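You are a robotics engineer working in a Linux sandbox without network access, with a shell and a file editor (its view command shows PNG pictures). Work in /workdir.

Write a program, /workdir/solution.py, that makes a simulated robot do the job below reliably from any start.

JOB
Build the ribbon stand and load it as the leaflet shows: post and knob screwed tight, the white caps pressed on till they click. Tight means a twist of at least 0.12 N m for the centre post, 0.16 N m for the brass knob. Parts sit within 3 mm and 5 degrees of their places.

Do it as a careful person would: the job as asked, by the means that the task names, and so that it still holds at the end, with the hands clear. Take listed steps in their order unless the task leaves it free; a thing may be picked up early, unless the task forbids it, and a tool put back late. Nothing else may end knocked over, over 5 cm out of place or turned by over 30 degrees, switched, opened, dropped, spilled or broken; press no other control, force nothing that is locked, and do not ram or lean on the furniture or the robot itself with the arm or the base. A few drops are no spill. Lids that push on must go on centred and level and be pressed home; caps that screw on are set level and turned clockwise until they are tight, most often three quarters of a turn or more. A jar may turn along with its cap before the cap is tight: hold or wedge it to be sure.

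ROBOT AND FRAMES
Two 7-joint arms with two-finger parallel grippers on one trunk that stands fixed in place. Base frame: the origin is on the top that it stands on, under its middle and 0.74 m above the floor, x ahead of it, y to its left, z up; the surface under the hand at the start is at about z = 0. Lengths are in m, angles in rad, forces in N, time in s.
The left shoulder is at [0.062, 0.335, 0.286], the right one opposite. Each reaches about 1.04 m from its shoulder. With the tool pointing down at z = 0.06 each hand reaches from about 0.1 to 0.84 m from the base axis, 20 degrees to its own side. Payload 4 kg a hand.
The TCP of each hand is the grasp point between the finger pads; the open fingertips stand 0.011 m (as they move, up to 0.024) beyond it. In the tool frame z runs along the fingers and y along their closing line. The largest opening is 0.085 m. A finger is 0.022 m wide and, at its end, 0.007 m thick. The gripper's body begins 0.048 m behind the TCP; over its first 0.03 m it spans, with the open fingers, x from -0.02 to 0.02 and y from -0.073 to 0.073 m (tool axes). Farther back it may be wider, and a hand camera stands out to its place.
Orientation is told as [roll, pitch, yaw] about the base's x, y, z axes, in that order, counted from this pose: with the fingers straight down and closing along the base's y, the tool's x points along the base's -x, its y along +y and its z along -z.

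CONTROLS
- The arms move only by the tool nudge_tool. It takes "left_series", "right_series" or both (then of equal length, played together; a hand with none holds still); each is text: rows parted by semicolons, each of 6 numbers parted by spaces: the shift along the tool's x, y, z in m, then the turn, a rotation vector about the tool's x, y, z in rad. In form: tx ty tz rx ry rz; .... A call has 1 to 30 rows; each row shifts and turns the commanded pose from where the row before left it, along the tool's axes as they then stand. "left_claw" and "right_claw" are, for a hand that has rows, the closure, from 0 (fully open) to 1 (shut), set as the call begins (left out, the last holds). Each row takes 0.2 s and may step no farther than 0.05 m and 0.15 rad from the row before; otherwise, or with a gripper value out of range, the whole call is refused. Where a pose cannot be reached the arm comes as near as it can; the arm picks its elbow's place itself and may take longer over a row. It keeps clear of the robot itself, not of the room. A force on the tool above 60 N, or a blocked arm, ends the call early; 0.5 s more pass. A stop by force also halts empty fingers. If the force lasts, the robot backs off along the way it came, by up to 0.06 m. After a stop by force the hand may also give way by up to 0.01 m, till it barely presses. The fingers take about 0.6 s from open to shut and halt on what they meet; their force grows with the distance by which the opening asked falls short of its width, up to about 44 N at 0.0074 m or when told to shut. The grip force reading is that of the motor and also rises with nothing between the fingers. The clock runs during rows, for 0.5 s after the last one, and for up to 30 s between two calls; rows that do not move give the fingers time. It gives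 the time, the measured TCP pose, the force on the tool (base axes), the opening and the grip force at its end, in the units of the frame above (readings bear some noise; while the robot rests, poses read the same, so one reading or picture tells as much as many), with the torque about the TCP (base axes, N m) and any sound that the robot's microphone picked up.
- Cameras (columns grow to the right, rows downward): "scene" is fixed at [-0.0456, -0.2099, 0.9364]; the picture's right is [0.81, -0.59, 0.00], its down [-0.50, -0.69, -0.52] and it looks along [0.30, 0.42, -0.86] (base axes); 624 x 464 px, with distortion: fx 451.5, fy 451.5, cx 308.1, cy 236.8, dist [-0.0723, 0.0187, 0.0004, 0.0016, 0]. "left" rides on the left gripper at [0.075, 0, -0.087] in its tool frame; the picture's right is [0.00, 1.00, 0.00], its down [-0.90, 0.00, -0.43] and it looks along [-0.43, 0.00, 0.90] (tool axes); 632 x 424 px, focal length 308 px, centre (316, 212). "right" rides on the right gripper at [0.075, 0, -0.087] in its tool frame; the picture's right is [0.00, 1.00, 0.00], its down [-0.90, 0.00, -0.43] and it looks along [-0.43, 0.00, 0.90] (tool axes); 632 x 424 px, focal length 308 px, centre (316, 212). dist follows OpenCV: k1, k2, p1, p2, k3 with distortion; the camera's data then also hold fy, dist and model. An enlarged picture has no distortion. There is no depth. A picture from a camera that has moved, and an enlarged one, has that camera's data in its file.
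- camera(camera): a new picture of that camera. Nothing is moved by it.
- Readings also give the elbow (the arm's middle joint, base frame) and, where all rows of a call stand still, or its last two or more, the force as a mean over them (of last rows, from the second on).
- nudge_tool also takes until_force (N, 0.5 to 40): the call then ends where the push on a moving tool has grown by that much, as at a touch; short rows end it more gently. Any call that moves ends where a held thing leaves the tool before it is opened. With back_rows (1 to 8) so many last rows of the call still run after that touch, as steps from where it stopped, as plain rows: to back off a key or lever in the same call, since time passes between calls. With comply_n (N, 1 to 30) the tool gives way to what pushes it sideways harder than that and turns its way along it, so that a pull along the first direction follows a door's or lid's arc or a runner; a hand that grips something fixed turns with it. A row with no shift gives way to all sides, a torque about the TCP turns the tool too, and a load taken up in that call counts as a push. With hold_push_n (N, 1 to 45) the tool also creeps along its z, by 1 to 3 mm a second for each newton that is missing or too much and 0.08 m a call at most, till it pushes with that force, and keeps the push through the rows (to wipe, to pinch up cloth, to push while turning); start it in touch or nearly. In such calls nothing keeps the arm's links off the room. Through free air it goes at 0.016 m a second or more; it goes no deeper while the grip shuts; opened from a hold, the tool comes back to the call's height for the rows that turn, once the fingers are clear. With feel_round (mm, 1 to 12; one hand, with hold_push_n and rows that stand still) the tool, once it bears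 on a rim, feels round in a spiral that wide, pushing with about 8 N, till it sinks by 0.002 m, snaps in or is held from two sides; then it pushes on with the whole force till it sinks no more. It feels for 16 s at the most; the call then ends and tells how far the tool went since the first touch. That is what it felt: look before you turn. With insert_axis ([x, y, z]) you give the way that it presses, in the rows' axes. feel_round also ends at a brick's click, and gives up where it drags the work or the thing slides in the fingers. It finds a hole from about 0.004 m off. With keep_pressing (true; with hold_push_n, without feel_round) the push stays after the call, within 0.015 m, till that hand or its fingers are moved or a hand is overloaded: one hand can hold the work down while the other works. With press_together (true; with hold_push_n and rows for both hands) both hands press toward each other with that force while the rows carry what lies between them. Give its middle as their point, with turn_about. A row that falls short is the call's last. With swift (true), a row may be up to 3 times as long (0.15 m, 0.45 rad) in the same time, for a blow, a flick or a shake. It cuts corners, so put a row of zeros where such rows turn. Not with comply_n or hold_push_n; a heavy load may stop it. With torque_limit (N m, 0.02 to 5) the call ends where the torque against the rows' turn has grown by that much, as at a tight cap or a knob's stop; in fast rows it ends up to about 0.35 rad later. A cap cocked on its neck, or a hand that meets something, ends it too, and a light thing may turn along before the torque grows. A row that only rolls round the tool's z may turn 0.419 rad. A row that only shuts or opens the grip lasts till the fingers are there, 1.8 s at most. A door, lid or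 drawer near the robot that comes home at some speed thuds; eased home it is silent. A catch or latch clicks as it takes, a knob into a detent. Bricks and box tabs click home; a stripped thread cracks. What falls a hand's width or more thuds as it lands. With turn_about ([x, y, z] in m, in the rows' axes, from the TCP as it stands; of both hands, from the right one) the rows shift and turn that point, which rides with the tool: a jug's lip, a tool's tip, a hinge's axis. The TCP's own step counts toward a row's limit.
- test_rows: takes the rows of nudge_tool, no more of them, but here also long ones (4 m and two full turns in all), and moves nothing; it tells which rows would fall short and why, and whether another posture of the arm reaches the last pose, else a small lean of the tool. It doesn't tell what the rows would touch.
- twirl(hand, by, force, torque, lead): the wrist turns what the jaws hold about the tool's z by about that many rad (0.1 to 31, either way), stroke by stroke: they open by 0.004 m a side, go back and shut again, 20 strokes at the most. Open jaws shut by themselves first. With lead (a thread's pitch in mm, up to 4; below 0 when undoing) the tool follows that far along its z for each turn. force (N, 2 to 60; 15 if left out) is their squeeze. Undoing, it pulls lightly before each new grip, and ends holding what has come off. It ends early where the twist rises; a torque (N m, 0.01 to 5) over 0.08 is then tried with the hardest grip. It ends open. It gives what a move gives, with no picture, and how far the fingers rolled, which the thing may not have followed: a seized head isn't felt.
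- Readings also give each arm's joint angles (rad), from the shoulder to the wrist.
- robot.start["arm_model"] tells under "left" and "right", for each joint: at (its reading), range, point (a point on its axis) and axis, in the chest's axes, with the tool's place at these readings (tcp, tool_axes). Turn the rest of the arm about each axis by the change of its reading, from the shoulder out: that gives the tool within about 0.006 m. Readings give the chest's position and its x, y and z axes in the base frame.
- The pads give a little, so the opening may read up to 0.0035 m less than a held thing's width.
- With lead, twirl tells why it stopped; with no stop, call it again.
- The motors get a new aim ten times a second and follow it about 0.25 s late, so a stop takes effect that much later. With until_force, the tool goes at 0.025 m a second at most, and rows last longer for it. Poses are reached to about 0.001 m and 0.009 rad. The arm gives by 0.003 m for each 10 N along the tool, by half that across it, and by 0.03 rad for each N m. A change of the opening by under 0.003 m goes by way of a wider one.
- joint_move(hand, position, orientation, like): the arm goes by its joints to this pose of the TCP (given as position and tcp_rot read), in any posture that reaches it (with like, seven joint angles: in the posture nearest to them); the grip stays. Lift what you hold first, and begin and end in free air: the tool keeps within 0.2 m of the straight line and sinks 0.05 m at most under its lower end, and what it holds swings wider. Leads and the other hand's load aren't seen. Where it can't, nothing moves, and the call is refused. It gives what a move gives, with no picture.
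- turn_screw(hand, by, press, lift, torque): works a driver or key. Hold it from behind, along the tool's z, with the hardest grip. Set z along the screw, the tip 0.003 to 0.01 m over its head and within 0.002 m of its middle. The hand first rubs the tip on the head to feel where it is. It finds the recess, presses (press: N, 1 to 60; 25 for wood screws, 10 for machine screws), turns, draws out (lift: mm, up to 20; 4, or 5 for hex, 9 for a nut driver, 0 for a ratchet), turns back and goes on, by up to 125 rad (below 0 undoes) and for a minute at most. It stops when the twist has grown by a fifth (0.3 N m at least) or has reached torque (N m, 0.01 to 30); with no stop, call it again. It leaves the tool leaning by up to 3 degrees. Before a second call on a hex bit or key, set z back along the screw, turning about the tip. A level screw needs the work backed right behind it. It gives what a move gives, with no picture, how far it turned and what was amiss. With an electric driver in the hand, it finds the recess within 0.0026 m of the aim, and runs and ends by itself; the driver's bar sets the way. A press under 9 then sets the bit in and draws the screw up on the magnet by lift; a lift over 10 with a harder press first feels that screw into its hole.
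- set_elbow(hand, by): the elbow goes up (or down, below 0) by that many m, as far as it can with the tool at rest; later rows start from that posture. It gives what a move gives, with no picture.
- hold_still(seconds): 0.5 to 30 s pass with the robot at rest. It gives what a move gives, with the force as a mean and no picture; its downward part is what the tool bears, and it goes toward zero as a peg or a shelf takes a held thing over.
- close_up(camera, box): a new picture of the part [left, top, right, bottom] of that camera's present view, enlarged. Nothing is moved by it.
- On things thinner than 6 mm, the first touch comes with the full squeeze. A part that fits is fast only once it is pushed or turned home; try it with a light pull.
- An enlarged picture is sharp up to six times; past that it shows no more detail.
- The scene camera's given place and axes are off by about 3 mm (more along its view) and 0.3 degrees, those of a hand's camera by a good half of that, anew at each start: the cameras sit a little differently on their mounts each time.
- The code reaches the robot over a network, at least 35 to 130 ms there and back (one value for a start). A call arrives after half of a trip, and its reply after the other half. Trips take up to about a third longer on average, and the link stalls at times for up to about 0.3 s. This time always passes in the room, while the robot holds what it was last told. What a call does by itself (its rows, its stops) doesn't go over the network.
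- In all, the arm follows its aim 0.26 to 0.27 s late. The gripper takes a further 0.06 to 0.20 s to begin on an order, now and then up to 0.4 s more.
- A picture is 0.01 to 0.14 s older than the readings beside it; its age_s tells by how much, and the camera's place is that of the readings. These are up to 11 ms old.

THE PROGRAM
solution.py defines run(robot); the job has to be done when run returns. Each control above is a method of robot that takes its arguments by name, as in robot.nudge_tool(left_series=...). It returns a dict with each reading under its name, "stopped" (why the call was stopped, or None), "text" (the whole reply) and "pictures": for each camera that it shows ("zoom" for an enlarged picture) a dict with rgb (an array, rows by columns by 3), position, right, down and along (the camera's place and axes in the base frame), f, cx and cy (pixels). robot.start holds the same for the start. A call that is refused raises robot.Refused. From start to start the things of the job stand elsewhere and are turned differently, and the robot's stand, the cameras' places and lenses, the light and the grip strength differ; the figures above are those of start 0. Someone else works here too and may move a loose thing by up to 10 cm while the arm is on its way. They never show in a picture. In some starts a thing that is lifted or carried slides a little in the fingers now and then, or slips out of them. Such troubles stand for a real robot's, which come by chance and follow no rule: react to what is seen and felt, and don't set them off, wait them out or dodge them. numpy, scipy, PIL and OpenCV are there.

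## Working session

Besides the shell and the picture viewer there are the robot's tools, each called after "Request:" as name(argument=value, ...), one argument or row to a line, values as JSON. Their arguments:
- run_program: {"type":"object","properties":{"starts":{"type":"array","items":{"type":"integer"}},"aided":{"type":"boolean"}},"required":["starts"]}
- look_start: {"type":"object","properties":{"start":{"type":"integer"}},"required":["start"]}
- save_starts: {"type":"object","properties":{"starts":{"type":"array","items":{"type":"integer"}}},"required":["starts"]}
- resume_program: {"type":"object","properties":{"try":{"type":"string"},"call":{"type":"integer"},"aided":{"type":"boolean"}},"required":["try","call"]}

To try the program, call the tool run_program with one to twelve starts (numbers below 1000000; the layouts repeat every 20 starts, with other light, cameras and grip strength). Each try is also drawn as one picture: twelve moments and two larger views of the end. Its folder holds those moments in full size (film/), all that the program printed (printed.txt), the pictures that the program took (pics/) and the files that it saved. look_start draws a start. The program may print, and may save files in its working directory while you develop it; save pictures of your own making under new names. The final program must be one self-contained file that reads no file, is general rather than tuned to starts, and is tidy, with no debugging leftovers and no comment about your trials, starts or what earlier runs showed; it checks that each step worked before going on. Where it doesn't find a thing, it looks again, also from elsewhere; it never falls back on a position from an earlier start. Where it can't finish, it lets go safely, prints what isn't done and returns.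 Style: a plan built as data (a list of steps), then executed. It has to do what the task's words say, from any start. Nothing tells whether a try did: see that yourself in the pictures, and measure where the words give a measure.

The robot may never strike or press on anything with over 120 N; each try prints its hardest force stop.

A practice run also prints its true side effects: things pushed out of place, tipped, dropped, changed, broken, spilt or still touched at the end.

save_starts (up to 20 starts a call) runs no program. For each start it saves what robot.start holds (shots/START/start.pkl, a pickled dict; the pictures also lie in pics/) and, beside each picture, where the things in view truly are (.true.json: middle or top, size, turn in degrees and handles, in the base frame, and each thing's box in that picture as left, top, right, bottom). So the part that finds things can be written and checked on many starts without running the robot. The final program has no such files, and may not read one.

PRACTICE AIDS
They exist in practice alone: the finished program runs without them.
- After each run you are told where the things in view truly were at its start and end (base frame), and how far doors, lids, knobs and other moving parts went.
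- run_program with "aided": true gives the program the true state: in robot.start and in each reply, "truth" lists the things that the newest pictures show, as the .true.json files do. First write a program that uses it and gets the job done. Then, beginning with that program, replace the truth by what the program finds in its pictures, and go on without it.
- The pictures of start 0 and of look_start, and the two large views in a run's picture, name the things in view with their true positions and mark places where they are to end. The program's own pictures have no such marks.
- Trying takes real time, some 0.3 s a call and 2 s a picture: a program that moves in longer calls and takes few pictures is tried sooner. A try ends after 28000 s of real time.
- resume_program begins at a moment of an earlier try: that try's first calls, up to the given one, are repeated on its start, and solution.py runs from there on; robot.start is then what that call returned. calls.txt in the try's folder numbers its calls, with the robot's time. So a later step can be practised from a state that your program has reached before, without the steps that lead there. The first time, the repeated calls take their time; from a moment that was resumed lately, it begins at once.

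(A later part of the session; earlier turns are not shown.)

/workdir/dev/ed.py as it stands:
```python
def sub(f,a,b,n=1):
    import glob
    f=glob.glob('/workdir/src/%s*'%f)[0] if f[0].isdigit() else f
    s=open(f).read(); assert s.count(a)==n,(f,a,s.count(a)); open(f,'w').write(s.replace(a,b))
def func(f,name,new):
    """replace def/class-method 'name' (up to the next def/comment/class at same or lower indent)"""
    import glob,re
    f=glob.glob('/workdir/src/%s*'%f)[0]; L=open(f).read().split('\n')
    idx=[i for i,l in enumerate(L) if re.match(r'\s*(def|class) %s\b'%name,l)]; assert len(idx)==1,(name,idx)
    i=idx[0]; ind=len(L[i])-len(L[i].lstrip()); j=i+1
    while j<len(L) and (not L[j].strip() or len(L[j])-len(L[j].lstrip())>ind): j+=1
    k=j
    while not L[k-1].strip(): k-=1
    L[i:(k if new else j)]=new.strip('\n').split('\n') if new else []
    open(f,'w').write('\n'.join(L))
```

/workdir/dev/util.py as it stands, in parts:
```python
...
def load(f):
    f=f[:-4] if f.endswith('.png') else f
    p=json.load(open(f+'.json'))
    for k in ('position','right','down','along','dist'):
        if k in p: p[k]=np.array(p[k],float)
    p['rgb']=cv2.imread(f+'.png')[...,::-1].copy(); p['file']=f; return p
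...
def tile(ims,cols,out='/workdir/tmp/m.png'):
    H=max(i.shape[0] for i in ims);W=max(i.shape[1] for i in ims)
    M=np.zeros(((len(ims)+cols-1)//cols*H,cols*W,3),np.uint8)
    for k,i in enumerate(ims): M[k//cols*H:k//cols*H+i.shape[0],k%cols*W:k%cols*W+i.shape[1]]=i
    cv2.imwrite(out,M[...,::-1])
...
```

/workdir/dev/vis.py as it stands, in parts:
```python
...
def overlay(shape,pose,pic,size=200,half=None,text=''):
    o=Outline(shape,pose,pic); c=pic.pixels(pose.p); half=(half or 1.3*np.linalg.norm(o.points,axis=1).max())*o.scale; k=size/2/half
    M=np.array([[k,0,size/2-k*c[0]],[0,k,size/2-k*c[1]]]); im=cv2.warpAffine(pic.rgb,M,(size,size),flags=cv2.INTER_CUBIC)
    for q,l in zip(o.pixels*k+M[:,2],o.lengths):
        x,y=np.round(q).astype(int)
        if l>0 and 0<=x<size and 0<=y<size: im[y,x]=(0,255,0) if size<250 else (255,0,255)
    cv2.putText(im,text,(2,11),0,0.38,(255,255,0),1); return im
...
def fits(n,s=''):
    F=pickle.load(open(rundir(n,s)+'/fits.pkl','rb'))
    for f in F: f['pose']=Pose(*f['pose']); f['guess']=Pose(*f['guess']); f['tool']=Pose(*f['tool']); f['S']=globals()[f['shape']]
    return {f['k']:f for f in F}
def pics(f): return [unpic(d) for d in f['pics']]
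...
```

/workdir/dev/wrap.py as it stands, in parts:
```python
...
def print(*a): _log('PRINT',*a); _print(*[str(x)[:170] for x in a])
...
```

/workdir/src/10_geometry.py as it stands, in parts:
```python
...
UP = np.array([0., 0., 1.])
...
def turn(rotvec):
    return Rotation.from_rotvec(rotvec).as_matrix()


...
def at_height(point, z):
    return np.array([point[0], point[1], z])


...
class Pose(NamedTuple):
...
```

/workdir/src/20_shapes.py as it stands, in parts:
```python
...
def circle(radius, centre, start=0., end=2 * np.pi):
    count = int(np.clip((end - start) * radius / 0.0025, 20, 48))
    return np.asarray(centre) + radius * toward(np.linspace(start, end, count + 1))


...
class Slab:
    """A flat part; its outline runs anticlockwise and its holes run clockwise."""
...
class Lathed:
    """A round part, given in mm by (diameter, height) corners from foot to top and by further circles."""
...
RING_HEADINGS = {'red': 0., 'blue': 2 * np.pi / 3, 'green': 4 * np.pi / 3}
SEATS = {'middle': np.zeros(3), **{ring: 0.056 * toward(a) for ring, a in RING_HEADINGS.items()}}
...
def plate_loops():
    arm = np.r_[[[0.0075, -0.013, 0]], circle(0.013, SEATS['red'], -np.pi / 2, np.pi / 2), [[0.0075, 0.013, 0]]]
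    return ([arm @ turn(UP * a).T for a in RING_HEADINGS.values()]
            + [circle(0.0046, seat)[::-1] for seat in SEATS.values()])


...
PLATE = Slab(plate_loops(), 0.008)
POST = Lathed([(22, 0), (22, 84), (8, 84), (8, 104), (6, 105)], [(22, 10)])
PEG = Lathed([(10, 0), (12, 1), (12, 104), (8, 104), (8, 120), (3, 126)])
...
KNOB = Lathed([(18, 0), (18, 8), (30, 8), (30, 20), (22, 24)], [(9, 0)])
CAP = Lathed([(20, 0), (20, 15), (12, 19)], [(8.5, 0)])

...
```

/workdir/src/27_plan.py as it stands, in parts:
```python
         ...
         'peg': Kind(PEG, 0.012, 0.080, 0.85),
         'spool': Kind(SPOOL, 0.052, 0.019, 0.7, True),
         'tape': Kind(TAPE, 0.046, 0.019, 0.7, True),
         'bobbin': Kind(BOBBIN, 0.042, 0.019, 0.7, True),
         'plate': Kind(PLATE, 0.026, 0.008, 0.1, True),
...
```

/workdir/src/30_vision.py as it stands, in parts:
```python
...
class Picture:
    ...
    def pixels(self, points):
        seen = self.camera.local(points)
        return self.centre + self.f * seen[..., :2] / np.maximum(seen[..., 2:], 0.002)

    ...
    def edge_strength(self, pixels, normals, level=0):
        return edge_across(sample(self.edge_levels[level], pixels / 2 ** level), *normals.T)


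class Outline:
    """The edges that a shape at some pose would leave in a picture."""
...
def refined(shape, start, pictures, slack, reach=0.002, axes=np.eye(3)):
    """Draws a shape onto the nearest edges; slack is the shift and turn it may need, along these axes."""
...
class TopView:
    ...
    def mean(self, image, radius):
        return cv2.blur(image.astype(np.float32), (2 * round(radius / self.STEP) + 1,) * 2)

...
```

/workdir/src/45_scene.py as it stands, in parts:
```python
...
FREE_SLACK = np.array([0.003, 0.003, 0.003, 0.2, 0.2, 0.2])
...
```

```bash
cd /workdir && for s in 5 13; do grep "inspect<confirm" runs/019_start$s/log.txt | awk 'NR%2==1' | cut -c1-150; done; awk '$1>=623 && $1<=700' runs/019_start5/log.txt | grep -v "travel\|held was" | cut -c1-150
```

```text
  91  271.4   fit 13 inspect<confirm POST [ 0.3146 -0.0507  0.0851] ax[-0.003  0.001  1.   ] share 0.49 sup 0.136 d [ 0.1 -0.3 -0.4]
 127  316.8   fit 19 inspect<confirm PEG [ 0.2869 -0.0992  0.0765] ax[-0.004  0.001  1.   ] share 0.35 sup 0.040 d [ 0.4 -0.3  0.5]
 164  363.2   fit 25 inspect<confirm PEG [ 0.287  -0.002   0.0761] ax[-0.005 -0.001  1.   ] share 0.36 sup 0.043 d [ 0.3 -0.1  0.1]
 215  424.1   fit 34 inspect<confirm PEG [ 0.3704 -0.0505  0.0758] ax[-0.001 -0.003  1.   ] share 0.35 sup 0.042 d [-0.2  0.  -0.2]
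 250  471.8   fit 40 inspect<confirm BOBBIN [ 0.2853 -0.0995  0.045 ] ax[0.028 0.001 1.   ] share 0.28 sup 0.023 d [-1.2 -0.6 -1. ]
 285  526.9   fit 46 inspect<confirm TAPE [ 0.2838 -0.0038  0.0453] ax[ 0.048 -0.02   0.999] share 0.26 sup 0.009 d [-2.9 -1.9 -0.7]
 320  577.1   fit 52 inspect<confirm SPOOL [ 0.3706 -0.0527  0.0503] ax[ 0.001 -0.001  1.   ] share 0.36 sup 0.175 d [ 0.1 -2.2  4.3]
 356  626.2   fit 58 inspect<confirm BOBBIN [ 0.2878 -0.0978  0.0711] ax[0.034 0.046 0.998] share 0.32 sup 0.047 d [ 1.3  1.1 -0.9]
 392  670.1   fit 64 inspect<confirm TAPE [ 0.2868 -0.003   0.0734] ax[-0.051 -0.067  0.996] share 0.29 sup 0.030 d [ 0.2 -1.1  1.4]
 474  772.9   fit 74 inspect<confirm SPOOL [ 0.3685 -0.0503  0.071 ] ax[ 0.008 -0.045  0.999] share 0.35 sup 0.153 d [-2.   0.1 -1. ]
 512  820.1   fit 80 inspect<confirm BOBBIN [ 0.2872 -0.0979  0.097 ] ax[0.021 0.027 0.999] share 0.35 sup 0.070 d [ 0.7  1.  -1. ]
 546  863.4   fit 86 inspect<confirm TAPE [ 0.2871 -0.0032  0.0988] ax[ 0.041 -0.016  0.999] share 0.33 sup 0.062 d [ 0.5 -1.4  0.8]
 589  918.5   fit 93 inspect<confirm SPOOL [ 0.37   -0.0535  0.0971] ax[0.035 0.065 0.997] share 0.35 sup 0.150 d [-0.6 -3.  -0.9]
 623  960.9   fit 99 inspect<confirm PLATE [ 0.3151 -0.05    0.1217] ax[0.014 0.013 1.   ] share 0.30 sup 0.087 d [0.6 0.5 0.7]
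 106  283.9   fit 15 inspect<confirm POST [ 0.3155 -0.0505  0.0854] ax[-0.003  0.002  1.   ] share 0.49 sup 0.138 d [ 0.1  0.  -0.1]
 139  327.9   fit 21 inspect<confirm PEG [ 0.2875 -0.0989  0.0757] ax[-0.006  0.004  1.   ] share 0.36 sup 0.045 d [ 0.2  0.  -0.3]
 173  372.6   fit 27 inspect<confirm PEG [ 0.2875 -0.0018  0.0757] ax[-0.004  0.001  1.   ] share 0.34 sup 0.036 d [ 0.   0.1 -0.3]
 205  415.1   fit 33 inspect<confirm PEG [ 0.3717 -0.05    0.0757] ax[-0.007 -0.004  1.   ] share 0.33 sup 0.032 d [ 0.2  0.6 -0.3]
 239  469.9   fit 39 inspect<confirm BOBBIN [ 0.2886 -0.0995  0.0453] ax[ 0.039 -0.036  0.999] share 0.28 sup 0.022 d [ 1.3 -0.6 -0.7]
 314  578.6   fit 54 inspect<confirm TAPE [ 0.2892 -0.0043  0.0471] ax[ 0.018 -0.072  0.997] share 0.29 sup 0.029 d [ 1.6 -2.4  1.1]
 353  636.0   fit 61 inspect<confirm SPOOL [ 0.3712 -0.0511  0.0473] ax[0.08  0.087 0.993] share 0.33 sup 0.116 d [-0.2 -0.5  1.3]
 410  715.2   fit 72 inspect<confirm BOBBIN [ 0.2871 -0.0979  0.0711] ax[-0.024  0.037  0.999] share 0.33 sup 0.055 d [-0.3  1.  -0.9]
 439  758.3   fit 78 inspect<confirm TAPE [ 0.2885 -0.0032  0.0737] ax[-0.06  -0.047  0.997] share 0.28 sup 0.022 d [ 0.9 -1.3  1.7]
 475  818.9   fit 84 inspect<confirm SPOOL [ 0.3713 -0.0502  0.0725] ax[-0.01 -0.03  1.  ] share 0.31 sup 0.086 d [-0.1  0.4  0.5]
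 512  864.9   fit 90 inspect<confirm BOBBIN [ 0.2881 -0.0996  0.0968] ax[0.056 0.02  0.998] share 0.35 sup 0.067 d [ 0.7 -0.6 -1.2]
 543  905.1   fit 96 inspect<confirm TAPE [ 0.2879 -0.0014  0.0978] ax[-0.011 -0.005  1.   ] share 0.34 sup 0.063 d [ 0.4  0.5 -0.2]
 576  956.0   fit 102 inspect<confirm SPOOL [ 0.3716 -0.0508  0.0994] ax[ 0.041 -0.033  0.999] share 0.36 sup 0.157 d [ 0.2 -0.2  1.4]
 612 1001.9   fit 108 inspect<confirm PLATE [ 0.3154 -0.0502  0.123 ] ax[-0.017  0.012  1.   ] share 0.23 sup -0.024 d [-0.1  0.3  2. ]
 623  960.9   fit 99 inspect<confirm PLATE [ 0.3151 -0.05    0.1217] ax[0.014 0.013 1.   ] share 0.30 sup 0.087 d [0.6 0.5 0.7]
 623  960.9   fit 100 inspect<confirm PLATE [ 0.3153 -0.05    0.1217] ax[0.022 0.011 1.   ] share 0.30 sup 0.080 d [ 0.2 -0.1 -0. ]
 623  960.9 === ('screw_on', 'brass', 'knob', 'middle', 0.105, 0.092, 0.23)  cpu 36 real 1569
 629  968.1   fit 101 inspect<measure KNOB [0.1842 0.1508 0.0118] ax[-0.004  0.015  1.   ] share 0.48 sup 0.105 d [0.6 0.5 1.4]
 629  968.1   fit 102 inspect<measure KNOB [0.1842 0.1508 0.0119] ax[0.002 0.016 1.   ] share 0.47 sup 0.102 d [-0. -0.  0.]
 629  968.1  grasp right cost 1.21 [0.1842 0.1508 0.0325] h1.45 l0.00 held [-0.      0.      0.0206] slant 0.02 put None
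 631  971.7     settle err [ 0.1 -0.2  0.2] rot [1. 6. 1.]
 633  972.8   fit 103 pick_up<fetch KNOB [0.1843 0.1502 0.0117] ax[0.002 0.016 1.   ] share 0.40 sup 0.034 d [ 0.1 -0.6 -0.2]
 634  974.9    lower [0.0265 5.     0.004 ] -> False [0.1839 0.1504 0.035 ] F[-0.3  0.2 -0.1] foot None
 635  975.6     settle err [0.1 0.6 0.3] rot [1. 6. 1.]
 636  976.6     fingers 0.000 -> 0.0297 32.8 N F[-0.8  0.3 -0.1] [0.1843 0.1511 0.0327]
 640  981.5   fit 104 check_grip<g KNOB [ 0.3132 -0.0505  0.1699] ax[-0.007 -0.034  0.999] share 0.42 sup 0.031 d [ 0.1  0.  -0.1]
 640  981.5  held now [-0.0005  0.0001  0.0207] ax[-0.014 -0.002 -1.   ]
 647  987.0     settle err [ 0.4 -1.   0.1] rot [-5.  1.  7.]
 648  988.7    lower [0.02   3.     0.0012] -> True [ 0.3155 -0.0501  0.1703] F[-1.2  1.2  0.6] foot [ 0.3155 -0.051   0.1375]
 651  990.6   fit 105 check_grip<g KNOB [ 0.3157 -0.051   0.1564] ax[-0.003 -0.003  1.   ] share 0.42 sup 0.031 d [-0.   0.4 -0. ]
 651  990.6  held now [-0.0002  0.0002  0.0203] ax[-0.022 -0.004 -1.   ]
 657  995.2     settle err [-0.2 -0.6  0.7] rot [ 1. -3.  7.]
 658  997.9    lower [0.0206 3.     0.0012] -> True [ 0.3149 -0.0498  0.1659] F[-0.6 -0.1  1.2] foot [ 0.315  -0.0503  0.1335]
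 660 1000.0    lower [0.0115 3.     0.0012] -> True [ 0.315  -0.0498  0.1659] F[-0.4 -0.6  0.5] foot [ 0.315  -0.0503  0.1335]
 663 1002.0   fit 106 check_grip<g KNOB [ 0.3162 -0.05    0.1554] ax[-0.006 -0.033  0.999] share 0.43 sup 0.032 d [-0.   0.4 -0.1]
 663 1002.0  held now [-0.    0.    0.02] ax[-0.052 -0.003 -0.999]
 667 1005.2     settle err [-0.4 -0.1  0.8] rot [ 6. -6. -2.]
 668 1007.6    lower [0.0207 3.     0.0012] -> True [ 0.3143 -0.0499  0.1659] F[ 0.7 -0.8  0.4] foot [ 0.3142 -0.0508  0.1339]
 670 1009.5    lower [0.0119 3.     0.0012] -> True [ 0.3144 -0.0499  0.1659] F[-0.7 -1.1  0.3] foot [ 0.3143 -0.0508  0.1339]
 673 1011.5   fit 107 check_grip<g KNOB [ 0.3147 -0.0492  0.156 ] ax[-0.009 -0.022  1.   ] share 0.42 sup 0.030 d [-0.   0.7 -0.2]
 673 1011.5  held now [0.0009 0.0002 0.0199] ax[-0.072 -0.007 -0.997]
 674 1012.4     settle err [0.1 0.1 0.5] rot [-4.  1. -3.]
 675 1014.7    lower [0.0205 3.     0.0012] -> True [ 0.3133 -0.0504  0.1659] F[-0.7 -1.4 -0.2] foot [ 0.3132 -0.0511  0.1339]
 677 1016.5    lower [0.0121 3.     0.0012] -> True [ 0.3132 -0.0504  0.1659] F[-1.   0.3  0.9] foot [ 0.3131 -0.0511  0.134 ]
 680 1018.6   fit 108 check_grip<g KNOB [ 0.3134 -0.051   0.1566] ax[-0.007 -0.024  1.   ] share 0.38 sup 0.022 d [-0.1 -0.2 -0.2]
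 680 1018.6  held now [0.0012 0.0004 0.019 ] ax[-0.102 -0.01  -0.995]
 683 1021.0     settle err [-0.2  0.   0.2] rot [2. 2. 2.]
 684 1022.4    lower [0.0201 3.     0.0012] -> True [ 0.3141 -0.0508  0.1716] F[-0.7 -0.5  0.6] foot [ 0.3141 -0.0515  0.1405]
 687 1024.3   fit 109 check_grip<g KNOB [ 0.3142 -0.0513  0.1564] ax[-0.    -0.008  1.   ] share 0.36 sup 0.019 d [-0.2  0.1 -0.3]
 687 1024.3  held now [0.0013 0.0003 0.0191] ax[-0.107 -0.011 -0.994]
 693 1029.0     settle err [ 0.4 -0.   0.1] rot [ 8. -0.  2.]
 694 1030.2    lower [0.02   3.     0.0012] -> True [ 0.3163 -0.0491  0.1716] F[0.3 0.1 0.2] foot [ 0.3163 -0.0496  0.1404]
 697 1032.1   fit 110 check_grip<g KNOB [ 0.3163 -0.0495  0.1562] ax[-0.    -0.014  1.   ] share 0.38 sup 0.022 d [-0.  -0.1 -0.3]
 697 1032.1  held now [0.0014 0.0005 0.019 ] ax[-0.113 -0.01  -0.993]
 698 1033.0     settle err [-0.3 -0.3  0.3] rot [1. 1. 2.]
 699 1034.3    lower [0.0203 3.     0.0012] -> True [ 0.3142 -0.048   0.1716] F[-0.3 -0.4  0.6] foot [ 0.3144 -0.0488  0.1405]
```

```bash
cd /workdir && cat > tmp/a.py <<'E'
exec(open('/workdir/dev/vis.py').read())
F=fits(19,5)
ks=[]
for sh in ('POST','PEG','BOBBIN','TAPE','SPOOL','KNOB','PLATE'):
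    ks+=[[k for k in F if F[k]['shape']==sh and 'measure' in F[k]['who']][1]]
ims=[overlay(F[k]['S'],F[k]['pose'],pics(F[k])[i],440,None,'%d %.2f'%(k,F[k]['share'])) for k,i in [(k,0) for k in ks]+[(ks[5],1)]]
tile(ims,4)
E
python tmp/a.py
```

```text
(no output)
```

View /workdir/tmp/m.png

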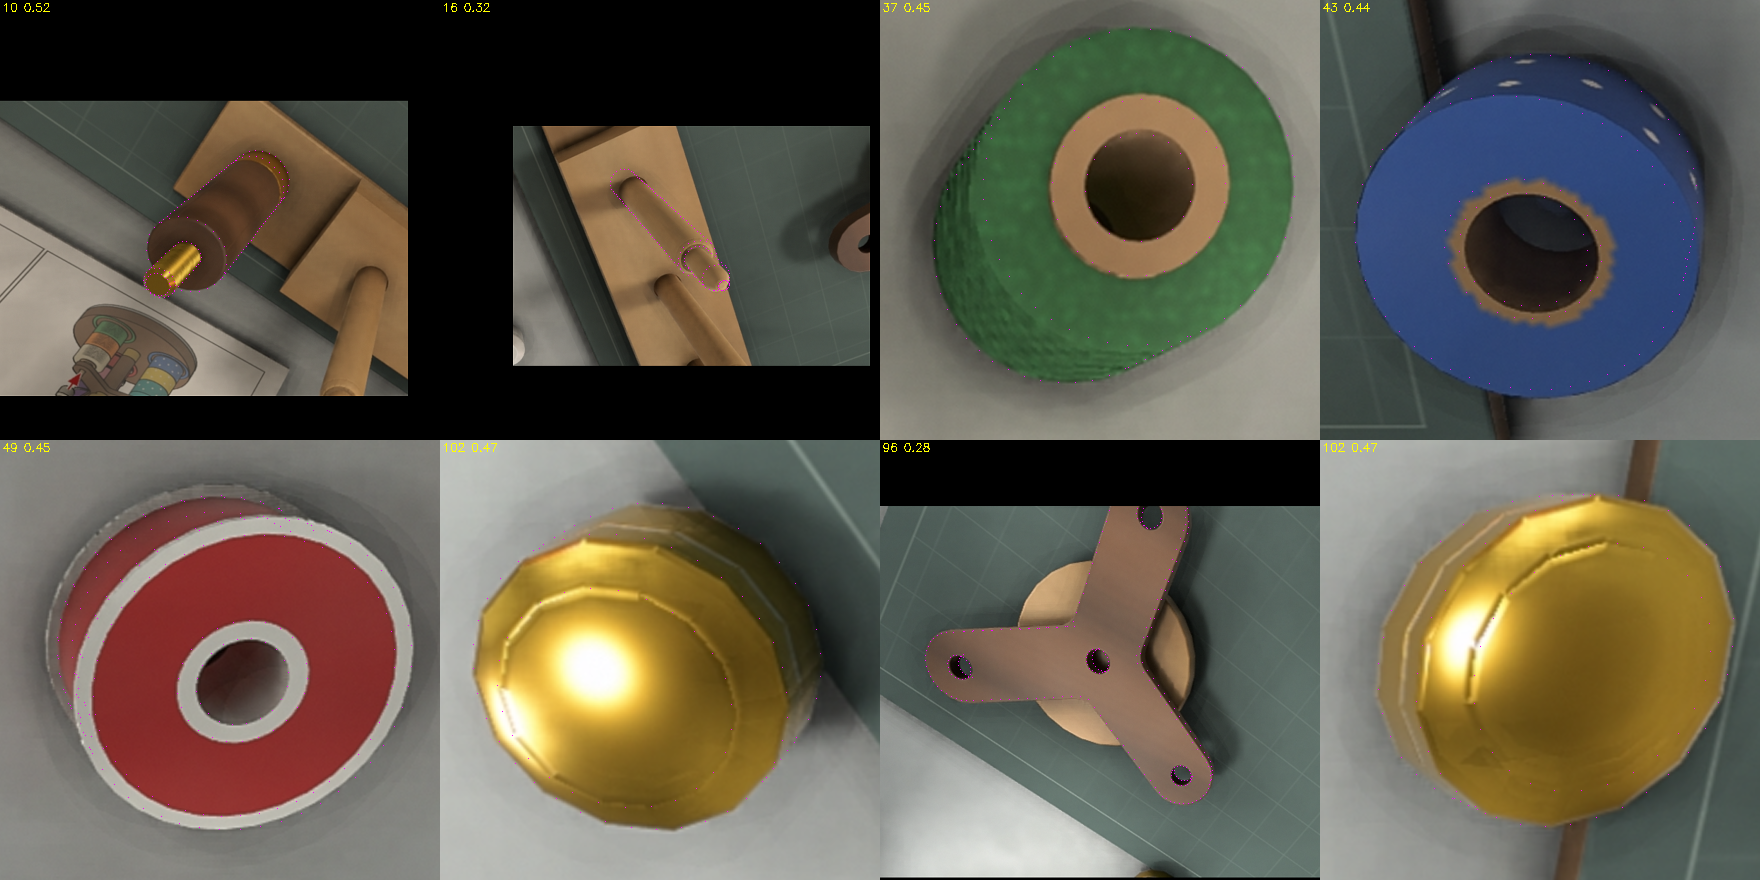

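```bash
cd /workdir && cat > dev/shapefit.py <<'E'
exec(open('/workdir/dev/vis.py').read())
def shapefit(name,make,x0,data,iters=3,steps=np.arange(-1.2,1.21,0.2)):
    x=np.array(x0,float); D=[[f['pose'],pics(f)] for f in data]
    def sc(S): 
        t=0
        for pose,P in D:
            for p in P:
                o=Outline(S,pose,p); t+=(p.edge_strength(o.pixels[None],o.normals,0)[0]-0.1)@o.lengths
        return t
    for it in range(iters):
        for i in range(len(x)):
            s=steps*(1 if it==0 else 0.4)
            v=[sc(make(*(x+d*np.eye(len(x))[i]))) for d in s]; x[i]+=s[int(np.argmax(v))]
        S=make(*x); sh=[]
        for d in D: f=refined(S,d[0],d[1],FREE_SLACK,0.001); d[0]=f.pose; sh.append(f.share)
        print(name,x.round(2),'share',np.round(sh,2),'z',np.round([d[0].p[2]*1000 for d in D],1),flush=True)
    return S,D
E
cat > tmp/a.py <<'E'
exec(open('/workdir/dev/shapefit.py').read())
A=[f for s in (2,5,13) for f in fits(19,s).values() if 'measure' in f['who']][1::2]
def data(sh,n=6): 
    L=[f for f in A if f['shape']==sh and f['pose'].R[2,2]>0.995]; return L[::max(1,len(L)//n)][:n]
shapefit('BOBBIN',lambda d,h,a,b:Lathed([(d,0),(d,h)],[(q,z) for q in(a,b) for z in (0,h)]),[42,26,14.5,23.5],data('BOBBIN'))
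shapefit('TAPE',lambda d,h,a,b:Lathed([(d,0),(d,h)],[(q,z) for q in(a,b) for z in (0,h)]),[46,26,18,22],data('TAPE'))
shapefit('SPOOL',lambda d,h,t,e,a,b,c:Lathed([(d,0),(d,t),(e,t),(e,h-t),(d,h-t),(d,h)],[(q,z) for q in(a,b,c) for z in (0,h)]),[52,26,2,47,14.5,20.4,47],data('SPOOL'))
shapefit('POST',lambda d,h,s,h2,t,c:Lathed([(d,0),(d,h),(s,h),(s,h2-1),(t,h2)],[(d,c)]),[22,84,8,105,6,10],data('POST'))
shapefit('PEG',lambda d,h,s,h2,t,h3:Lathed([(d,0),(d,h),(s,h),(s,h2),(t,h3)]),[12,104,8,120,3,126],data('PEG'))
def plate(w,e,hole,mid):
    w,e,hole,mid=np.array([w,e,hole,mid])/1000
    arm=np.r_[[[w*.577,-w,0]],circle(w,[e-w,0,0],-np.pi/2,np.pi/2),[[w*.577,w,0]]]
    return Slab([arm@turn(UP*a).T for a in RING_HEADINGS.values()]+[circle(mid if k=='middle' else hole,s)[::-1] for k,s in SEATS.items()],0.008)
shapefit('PLATE',plate,[13,69,4.6,4.6],data('PLATE'))
E
time python tmp/a.py; grep -h "size" shots/0/pics/000_scene.true.json | head -0; python - <<'E'
import json,glob
S={}
for f in glob.glob('/workdir/shots/*/pics/*.true.json'):
    d=json.load(open(f))
    for t in (d if isinstance(d,list) else d.get('things',[])): S.setdefault(t['name'],t.get('size'))
print(S)
E
```

```text
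BOBBIN [42.  26.  14.9 24.1] share [0.56 0.57 0.45 0.53 0.5  0.42] z [12.  19.7 12.2 12.3 19.4 19.4]
BOBBIN [41.92 26.   14.98 24.18] share [0.56 0.57 0.44 0.53 0.5  0.43] z [12.  19.7 12.3 12.3 19.4 19.4]
BOBBIN [41.84 26.   14.98 24.26] share [0.56 0.57 0.44 0.53 0.49 0.43] z [12.  19.7 12.3 12.3 19.4 19.3]
TAPE [46.4 25.8 18.2 22.2] share [0.51 0.47 0.45 0.44 0.43] z [20.5 21.5 21.3 14.7 21.4]
TAPE [46.8  25.8  18.44 22.44] share [0.57 0.53 0.49 0.47 0.48] z [19.8 20.9 20.9 13.9 21. ]
TAPE [47.28 25.96 18.52 22.68] share [0.64 0.59 0.56 0.54 0.56] z [19.5 20.  19.9 13.3 20.1]
SPOOL [52.  26.   1.8 48.2 14.5 20.6 47. ] share [0.46 0.45 0.44 0.44 0.39] z [14.6 13.4 13.7 14.3 14.4]
SPOOL [52.   25.84  1.4  48.68 14.58 20.68 47.  ] share [0.45 0.45 0.45 0.44 0.4 ] z [14.6 13.7 13.8 14.3 14.5]
SPOOL [52.08 25.6   1.16 49.16 14.66 20.68 47.08] share [0.46 0.46 0.45 0.44 0.4 ] z [14.6 14.1 13.9 14.4 14.6]
POST [ 21.8  84.    7.8 105.    6.    8.8] share [0.61 0.6  0.55 0.58] z [64.5 58.8 64.7 64.5]
POST [ 21.72  84.     7.72 105.08   6.     8.32] share [0.62 0.6  0.56 0.58] z [64.5 58.8 64.8 64.5]
POST [ 21.72  84.     7.64 105.16   6.     7.84] share [0.62 0.6  0.56 0.59] z [64.5 58.8 64.8 64.5]
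PEG [ 11.8 102.8   7.  121.2   2.8 125.8] share [0.44 0.43 0.43 0.41 0.45 0.42] z [75.9 76.1 76.1 76.2 75.9 75.2]
PEG [ 11.8  102.72   7.   121.28   2.8  125.8 ] share [0.44 0.43 0.43 0.41 0.45 0.43] z [75.9 76.1 76.1 76.2 75.9 76. ]
PEG [ 11.8  102.64   7.   121.28   2.48 125.8 ] share [0.44 0.44 0.44 0.42 0.45 0.44] z [76.1 76.2 76.1 76.3 76.  76.2]
PLATE [13.8 69.2  4.4  4.6] share [0.64 0.63] z [27.3 26.7]
PLATE [13.88 69.36  4.56  4.76] share [0.66 0.66] z [27.1 26.6]
PLATE [13.88 69.52  4.56  4.76] share [0.66 0.66] z [27.  26.5]
{'stand peg': [0.012, 0.012, 0.126], 'ribbon spool': [0.054, 0.051, 0.026], 'tape roll': [0.048, 0.046, 0.026], 'twine bobbin': [0.044, 0.041, 0.026], 'top plate': [0.125, 0.112, 0.008], 'centre post': [0.022, 0.022, 0.105], 'peg cap': [0.02, 0.02, 0.019], 'brass knob': [0.03, 0.03, 0.024], 'peg block': [0.205, 0.05, 0.026]}
real	0m11.714s
user	0m11.381s
sys	0m0.487s
```

```bash
cd /workdir && python - <<'E'
import sys; sys.path.insert(0,'dev')
from ed import *
sub('dev/shapefit.py',"f=refined(S,d[0],d[1],FREE_SLACK,0.001)","f=refined(S,d[0],d[1],SL,0.001)")
sub('dev/shapefit.py',"def shapefit(","SL=FREE_SLACK\ndef shapefit(")
sub('dev/shapefit.py',"        print(name","        if it==iters-1: print(name")
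E
cat > tmp/a.py <<'E'
exec(open('/workdir/dev/shapefit.py').read())
A=[f for s in (2,5,13) for f in fits(19,s).values() if 'measure' in f['who']][1::2]
SL=np.array([0.003,0.003,0,0,0,0])
def data(sh,n=8): 
    L=[f for f in A if f['shape']==sh and f['pose'].R[2,2]>0.995]; L=L[::max(1,len(L)//n)][:n]
    for f in L: f['pose']=Pose(at_height(f['pose'].p,0.013 if f['pose'].p[2]<0.017 else 0.02),np.eye(3))
    return L
shapefit('BOBBIN',lambda d,a,b,h=26:Lathed([(d,0),(d,h)],[(q,z) for q in(a,b) for z in (0,h)]),[42,14.5,23.5],data('BOBBIN'),6)
shapefit('TAPE',lambda d,a,b,h=26:Lathed([(d,0),(d,h)],[(q,z) for q in(a,b) for z in (0,h)]),[47.4,18.5,22.7],data('TAPE'),6)
S,D=shapefit('SPOOL',lambda d,t,e,a,b,c,h=26:Lathed([(d,0),(d,t),(e,t),(e,h-t),(d,h-t),(d,h)],[(q,z) for q in(a,b,c) for z in (0,h)]),[53.5,1.5,49,14.9,21,48],data('SPOOL'),6)
tile([overlay(S,d[0],p,400) for d in D[:2] for p in d[1]],4)
E
python tmp/a.py
```

```text
BOBBIN [42.84 14.9  24.02] share [0.52 0.53 0.42 0.47 0.48 0.37 0.42 0.39] z [13. 20. 13. 13. 20. 20. 13. 13.]
TAPE [48.08 18.9  23.06] share [0.7  0.73 0.68 0.67 0.68] z [20. 20. 20. 13. 20.]
SPOOL [53.94  0.3  48.8  14.94 21.2  48.8 ] share [0.63 0.62 0.53 0.58 0.6 ] z [13. 13. 13. 13. 13.]
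```

View /workdir/tmp/m.png

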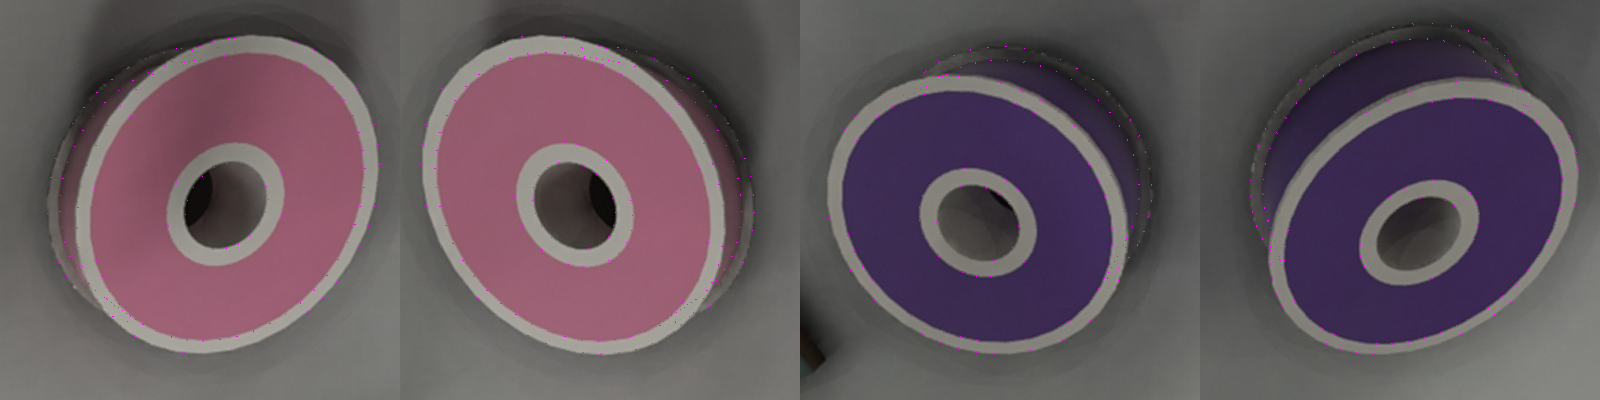

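```bash
cd /workdir && cat > tmp/a.py <<'E'
exec(open('/workdir/dev/shapefit.py').read())
A=[f for s in (2,5,13) for f in fits(19,s).values() if 'measure' in f['who']][1::2]
SL=np.array([0.003,0.003,0,0,0,0])
def data(sh,n=8,z=(0.013,0.02)): 
    L=[f for f in A if f['shape']==sh and f['pose'].R[2,2]>0.995]; L=L[::max(1,len(L)//n)][:n]
    for f in L: f['pose']=Pose(at_height(f['pose'].p,z[0] if f['pose'].p[2]<np.mean(z) else z[1]),np.eye(3))
    return L
S,D=shapefit('BOBBIN',lambda d,t,a,b,h=26:Lathed([(b,0),(b,t),(d,t),(d,h-t),(b,h-t),(b,h)],[(a,z) for z in (0,h)]),[43,1,15,24],data('BOBBIN'),6)
S2,D2=shapefit('KNOB',lambda d,h0,h1,e,n=18:Lathed([(n,0),(n,h0),(d,h0),(d,h1),(e,24)]),[30,8,20,22],data('KNOB',8,(0.012,0.019)),6)
tile([overlay(S,d[0],p,400) for d in D[:1] for p in d[1]]+[overlay(S2,d[0],p,400) for d in D2[2:3] for p in d[1]],4)
E
python tmp/a.py; awk '$1>=632 && $1<=668' runs/019_start2/log.txt | grep -v "held was" | cut -c1-150;  echo; awk '$1>=58 && $1<=192' runs/019_start2/log.txt | grep "lower\|grasp\|held now" | cut -c1-150
```

```text
BOBBIN [43.56  2.4  14.88 23.96] share [0.67 0.71 0.56 0.62 0.64 0.56 0.57 0.55] z [13. 20. 13. 13. 20. 20. 13. 13.]
KNOB [29.6   7.88 20.32 22.36] share [0.52 0.52 0.52 0.5  0.52 0.54 0.47 0.5 ] z [12. 19. 19. 19. 19. 19. 19. 19.]
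 632  961.0   fit 101 inspect<confirm TAPE [ 0.2868 -0.0011  0.099 ] ax[-0.016 -0.026  1.   ] share 0.32 sup 0.050 d [-0.1  0.4  1. ]
 632  961.0   fit 102 inspect<confirm TAPE [ 0.2864 -0.0006  0.0994] ax[-0.003 -0.074  0.997] share 0.37 sup 0.091 d [-0.4  0.6  0.5]
 632  961.0 === ('slide_on', 'purple', 'spool', 'red', 0.106, 0.052, 0.0)  cpu 35 real 1491
 633  967.6     travel r [ 0.1748 -0.5505  0.1126] h-0.42 l-0.00 q3 2.6 q7 0.5 err [1.  1.8 2.5]
 636  971.0     travel r [ 0.2227 -0.4232  0.1245] h-0.42 l-0.41 q3 2.6 q7 -0.2 err [-0.6 -2.1 -1.4]
 638  972.2   fit 103 inspect<measure SPOOL [ 0.2133 -0.4922  0.014 ] ax[ 0.057 -0.001  0.998] share 0.43 sup 0.280 d [ 2.   0.1 -0.1]
 638  972.2   fit 104 inspect<measure SPOOL [ 0.2131 -0.492   0.0137] ax[ 0.066 -0.02   0.998] share 0.44 sup 0.291 d [-0.3  0.2 -0.2]
 638  972.2  grasp right cost 0.25 [ 0.2158 -0.4936  0.0331] h-0.55 l-0.20 held [0.0008 0.     0.0196] slant -0.13 put None
 639  975.1     travel r [ 0.2179 -0.4926  0.0684] h-0.55 l-0.20 q3 2.7 q7 -0.2 err [2.1 1.  1.6]
 641  977.4     settle err [ 0.4 -0.2 -0.4] rot [2. 2. 4.]
 643  978.6   fit 105 pick_up<fetch SPOOL [ 0.2133 -0.4924  0.0138] ax[ 0.066 -0.02   0.998] share 0.43 sup 0.128 d [ 0.3 -0.4  0.1]
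 644  980.6    lower [0.0263 5.     0.004 ] -> False [ 0.2147 -0.4949  0.0351] F[ 0.   0.5 -0.3] foot None
 645  981.4     settle err [ 0.5  0.2 -0.4] rot [2. 2. 4.]
 646  983.1     fingers 0.000 -> 0.0539 35.4 N F[-0.7  0.4  1.4] [ 0.2163 -0.4934  0.0327]
 648  988.7     travel r [ 0.3735 -0.0511  0.1919] h-0.51 l-0.13 q3 2.1 q7 -1.6 err [0.8 0.  0.8]
 650  989.8   fit 106 check_grip<g SPOOL [ 0.3736 -0.0515  0.1734] ax[-0.05   0.028  0.998] share 0.62 sup 0.232 d [ 2.  -1.5  0.7]
 650  989.8  held now [0.0026 0.0002 0.0182] ax[-0.189  0.    -0.982]
 657  995.5     settle err [-0.3  0.6 -0.5] rot [-0. -1.  7.]
 658  998.5    lower [0.0174 3.    ] -> False [ 0.3722 -0.0501  0.1562] F[-0.6 -0.2 -0.8] foot [ 0.3714 -0.0499  0.1248]
 659 1000.6    lower [0.0318 6.     0.004 ] -> False [ 0.3718 -0.0501  0.1247] F[-0.9  0.6  0.2] foot [ 0.371  -0.0499  0.0933]
 660 1002.8    lower [0.0113 3.     0.0012] -> True [ 0.3715 -0.0503  0.1181] F[0.8 0.  0.1] foot [ 0.3707 -0.0501  0.0867]
 661 1004.3     fingers 0.063 -> 0.0630 0.0 N F[-0.4  0.1  0.5] [ 0.3728 -0.0505  0.1182]
 663 1006.6 PRINT Trying the purple spool again, as the hand fell short of its aim.
 664 1007.4     fingers 0.085 -> 0.0850 0.0 N F[-1.  -0.8 -0.9] [ 0.3827 -0.0189  0.1825]
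 666 1009.4 PRINT Trying the purple spool again, as the hand fell short of its aim.
 667 1010.2     fingers 0.085 -> 0.0850 0.0 N F[-0.5  0.   0.1] [ 0.3849 -0.0171  0.2393]

  65  124.1    lower [0.0676 5.     0.004 ] -> False [0.4193 0.1156 0.0852] F[-0.4  0.3 -0.5] foot None
  73  132.2  held now [-0.0008 -0.0004  0.0196] ax[ 0.017  0.003 -1.   ]
  77  136.4    lower [0.0188 3.     0.0012] -> True [ 0.3134 -0.0515  0.1165] F[-0.2  0.7 -0.6] foot [ 0.3144 -0.0509  0.0443]
  80  138.3  held now [-0.0013 -0.0006  0.0199] ax[ 0.016  0.002 -1.   ]
  87  145.3    lower [0.0189 3.     0.0012] -> True [ 0.3152 -0.0508  0.1162] F[-0.3 -0.3  0.1] foot [ 0.3165 -0.0498  0.0437]
  90  147.2  held now [-0.0016 -0.0006  0.0202] ax[ 0.012  0.001 -1.   ]
  97  154.1    lower [0.0192 3.     0.0012] -> True [ 0.3133 -0.0481  0.1163] F[ 0.7 -0.3 -0.8] foot [ 0.3146 -0.047   0.0435]
 100  156.0  held now [-0.0013 -0.0005  0.0201] ax[ 0.016  0.    -1.   ]
 105  161.3    lower [0.0192 3.     0.0012] -> True [ 0.3126 -0.0516  0.1166] F[-0.4 -0.1 -0.4] foot [ 0.3136 -0.0506  0.0439]
 108  163.2  held now [-0.0013 -0.0004  0.0202] ax[ 0.013  0.    -1.   ]
 115  170.0    lower [0.0197 3.     0.0012] -> True [ 0.3141 -0.0523  0.1164] F[-0.5 -0.1  0.6] foot [ 0.3149 -0.0513  0.0436]
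 118  171.9  held now [-0.0015 -0.0007  0.0201] ax[ 0.012 -0.001 -1.   ]
 125  178.7    lower [0.0179 3.     0.0012] -> True [ 0.3151 -0.0514  0.1163] F[-0.6  0.5  0.4] foot [ 0.3162 -0.0506  0.0437]
 128  180.7  held now [-0.0013 -0.0006  0.0202] ax[ 0.007 -0.002 -1.   ]
 131  184.3    lower [0.0196 3.     0.0012] -> True [ 0.3139 -0.0483  0.1162] F[0.9 0.1 0.6] foot [ 0.3148 -0.048   0.0434]
 134  186.4  held now [-0.0014 -0.0007  0.0204] ax[ 0.012 -0.003 -1.   ]
 137  190.4    lower [0.0196 3.     0.0012] -> True [ 0.3118 -0.0484  0.1162] F[-0.5  0.5  1. ] foot [ 0.3129 -0.0478  0.0433]
 140  192.4  held now [-0.0018 -0.0005  0.0207] ax[ 0.005 -0.002 -1.   ]
 144  197.0    lower [0.0197 3.     0.0012] -> True [ 0.3113 -0.0514  0.1165] F[-0.4  0.5 -0.2] foot [ 0.3122 -0.0507  0.0432]
 147  198.9  held now [-0.0017 -0.0006  0.0205] ax[ 0.009 -0.002 -1.   ]
 149  201.8    lower [0.0192 3.     0.0012] -> True [ 0.3142 -0.0534  0.1163] F[1.2 0.8 0.5] foot [ 0.3153 -0.0526  0.0432]
 152  203.7  held now [-0.0018 -0.0004  0.0206] ax[ 0.01  -0.002 -1.   ]
 154  206.6    lower [0.0186 3.     0.0012] -> True [ 0.3149 -0.0521  0.1165] F[ 0.7 -0.3  0.3] foot [ 0.3159 -0.0511  0.0434]
 157  214.7    lower [0.026  2.5    0.0012] -> True [ 0.2492 -0.2132  0.0785] F[-0.1  1.1  0.5] foot [ 0.2494 -0.2117  0.0054]
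 166  224.0  grasp left cost 0.03 [ 0.2482 -0.2137  0.0783] h-1.86 l0.00 held [-0.      0.      0.0194] slant 0.01 put None
 171  232.8    lower [0.0695 5.     0.004 ] -> False [ 0.2501 -0.2143  0.0817] F[ 0.  -0.3 -0.2] foot None
 180  241.5  held now [-0.0003 -0.0003  0.0202] ax[-0.003  0.002 -1.   ]
 184  247.1    lower [0.0194 3.     0.0012] -> True [ 0.3149 -0.0498  0.1101] F[ 3.5 -1.1 -1.4] foot [ 0.3153 -0.0501  0.0373]
```

View /workdir/tmp/m.png

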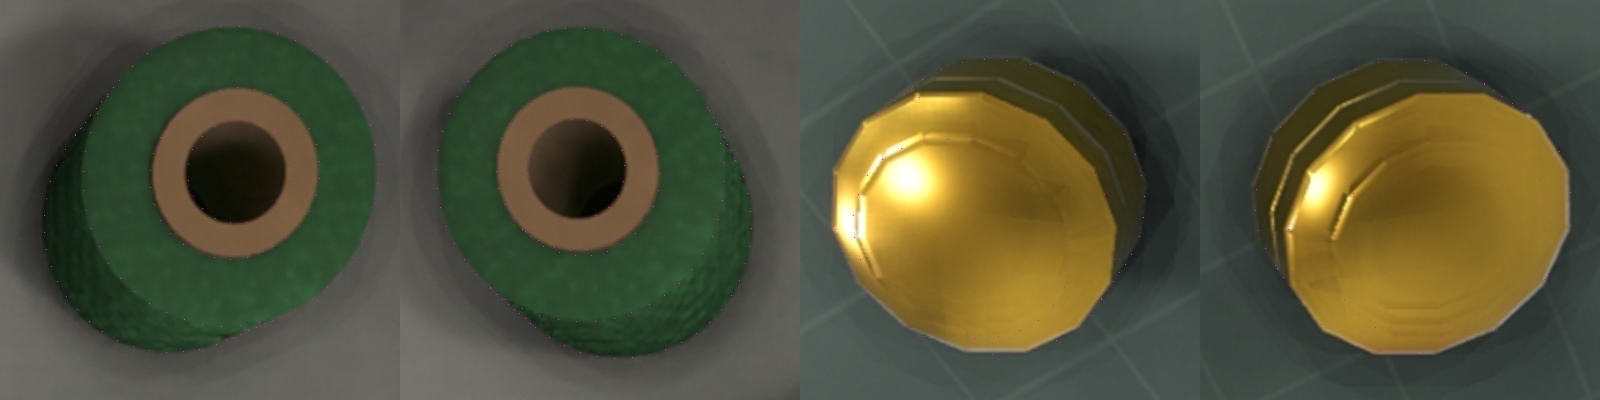

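```bash
cd /workdir && python - <<'E'
import sys; sys.path.insert(0,'dev')
from ed import *
s=open('src/20_shapes.py').read()
a=s.index("POST = Lathed"); b=s.index("CAP = Lathed")
s=s[:a]+'''POST = Lathed([(21.8, 0), (21.8, 84), (7.7, 84), (7.7, 104), (6, 105)], [(21.8, 8)])
PEG = Lathed([(10, 0), (11.8, 1), (11.8, 102.7), (7, 102.7), (7, 121.3), (2.6, 126)])
SPOOL = Lathed([(54, 0), (54, 1.2), (49.5, 1.2), (49.5, 24.8), (54, 24.8), (54, 26)],
               [(d, z) for d in (15, 21.2, 48.8) for z in (0, 26)])
TAPE = Lathed([(48, 0), (48, 26)], [(d, z) for d in (19, 23) for z in (0, 26)])
BOBBIN = Lathed([(24, 0), (24, 2.4), (43.6, 2.4), (43.6, 23.6), (24, 23.6), (24, 26)], [(15, 0), (15, 26)])
KNOB = Lathed([(18, 0), (18, 8), (29.6, 8), (29.6, 20.3), (22.4, 24)], [(9, 0)])
'''+s[b:]
open('src/20_shapes.py','w').write(s)
sub('20',"[[0.0075, -0.013, 0]], circle(0.013, SEATS['red'], -np.pi / 2, np.pi / 2), [[0.0075, 0.013, 0]]","[[0.008, -0.014, 0]], circle(0.014, SEATS['red'], -np.pi / 2, np.pi / 2), [[0.008, 0.014, 0]]")
sub('27',"0.052, 0.019","0.054, 0.019"); sub('27',"0.046, 0.019","0.048, 0.019"); sub('27',"0.042, 0.019","0.043, 0.019")
sub('dev/vis.py',"im[y,x]=(0,255,0) if size<250 else (255,0,255)","im[y:y+1+(size>250),x:x+1+(size>250)]=(0,255,0)")
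E
grep -h "fingers 0.000" runs/019*/log.txt | awk '{print $6}' | sort | tr '\n' ' '; echo
cat > tmp/a.py <<'E'
exec(open('/workdir/dev/vis.py').read())
F=fits(19,2); G=fits(19,5)
def sel(F,sh): return [f for f in F.values() if f['shape']==sh and 'check_grip' in f['who']]
L=[sel(F,'POST')[i] for i in (0,1,-1)]+[sel(G,'POST')[0]]+[sel(F,'PEG')[i] for i in (0,1,2,3)]
tile([overlay(f['S'],f['pose'],pics(f)[0],440,0.04,'%d %.2f'%(f['k'],f['share'])) for f in L],4)
d=pickle.load(open('shots/0/start.pkl','rb')); print(d['arm_model']['right']['range'])
E
python tmp/a.py; grep "travel r" runs/019_start2/log.txt | awk '{for(i=1;i<=NF;i++) if($i=="q3") printf "%s ",$(i+1)}'; echo;  grep "travel l" runs/019_start2/log.txt | awk '{for(i=1;i<=NF;i++) if($i=="q3") printf "%s ",$(i+1)}'
```

```text
0.0116 0.0117 0.0117 0.0117 0.0118 0.0118 0.0119 0.0121 0.0121 0.0217 0.0217 0.0218 0.0219 0.0286 0.0289 0.0294 0.0295 0.0295 0.0296 0.0297 0.0297 0.0297 0.0297 0.0298 0.0298 0.0300 0.0300 0.0411 0.0415 0.0422 0.0429 0.0429 0.0430 0.0434 0.0437 0.0437 0.0455 0.0456 0.0468 0.0473 0.0474 0.0475 0.0477 0.0479 0.0480 0.0510 0.0514 0.0519 0.0523 0.0529 0.0529 0.0539 0.0539 0.0541 
[[-3.05433, 3.05433], [-2.19911, 2.19911], [-3.05433, 3.05433], [0.03491, 2.53073], [-3.05433, 3.05433], [-2.04204, 2.04204], [-3.05433, 3.05433]]
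-0.2 -0.5 -1.0 -1.0 -0.1 -0.2 -0.2 0.2 0.1 0.2 0.2 0.2 -0.3 -0.5 -0.3 -0.3 -0.2 -0.0 -0.1 0.1 0.1 0.2 0.7 0.6 0.6 1.1 0.9 0.8 0.9 0.7 0.8 0.7 0.8 0.7 0.7 0.7 1.0 1.0 0.6 0.4 0.6 0.5 0.7 1.2 1.2 1.8 1.8 1.4 1.3 1.1 0.9 1.2 1.3 1.1 2.6 2.6 2.7 2.1 
0.3 -0.1 -0.1 -0.6 -0.6 -0.5 -0.4 -0.4 -0.3 -0.3 -0.4 -0.3 -0.4 -0.5 -0.5 -0.4 -0.5 -0.5 -0.5 -0.5 -0.5 -0.5 -0.5 -0.4 -0.5 -0.5 -0.6 -0.2 -0.2 -0.1 -0.0 -0.0 -0.0 -0.4 -0.6 0.6 
```

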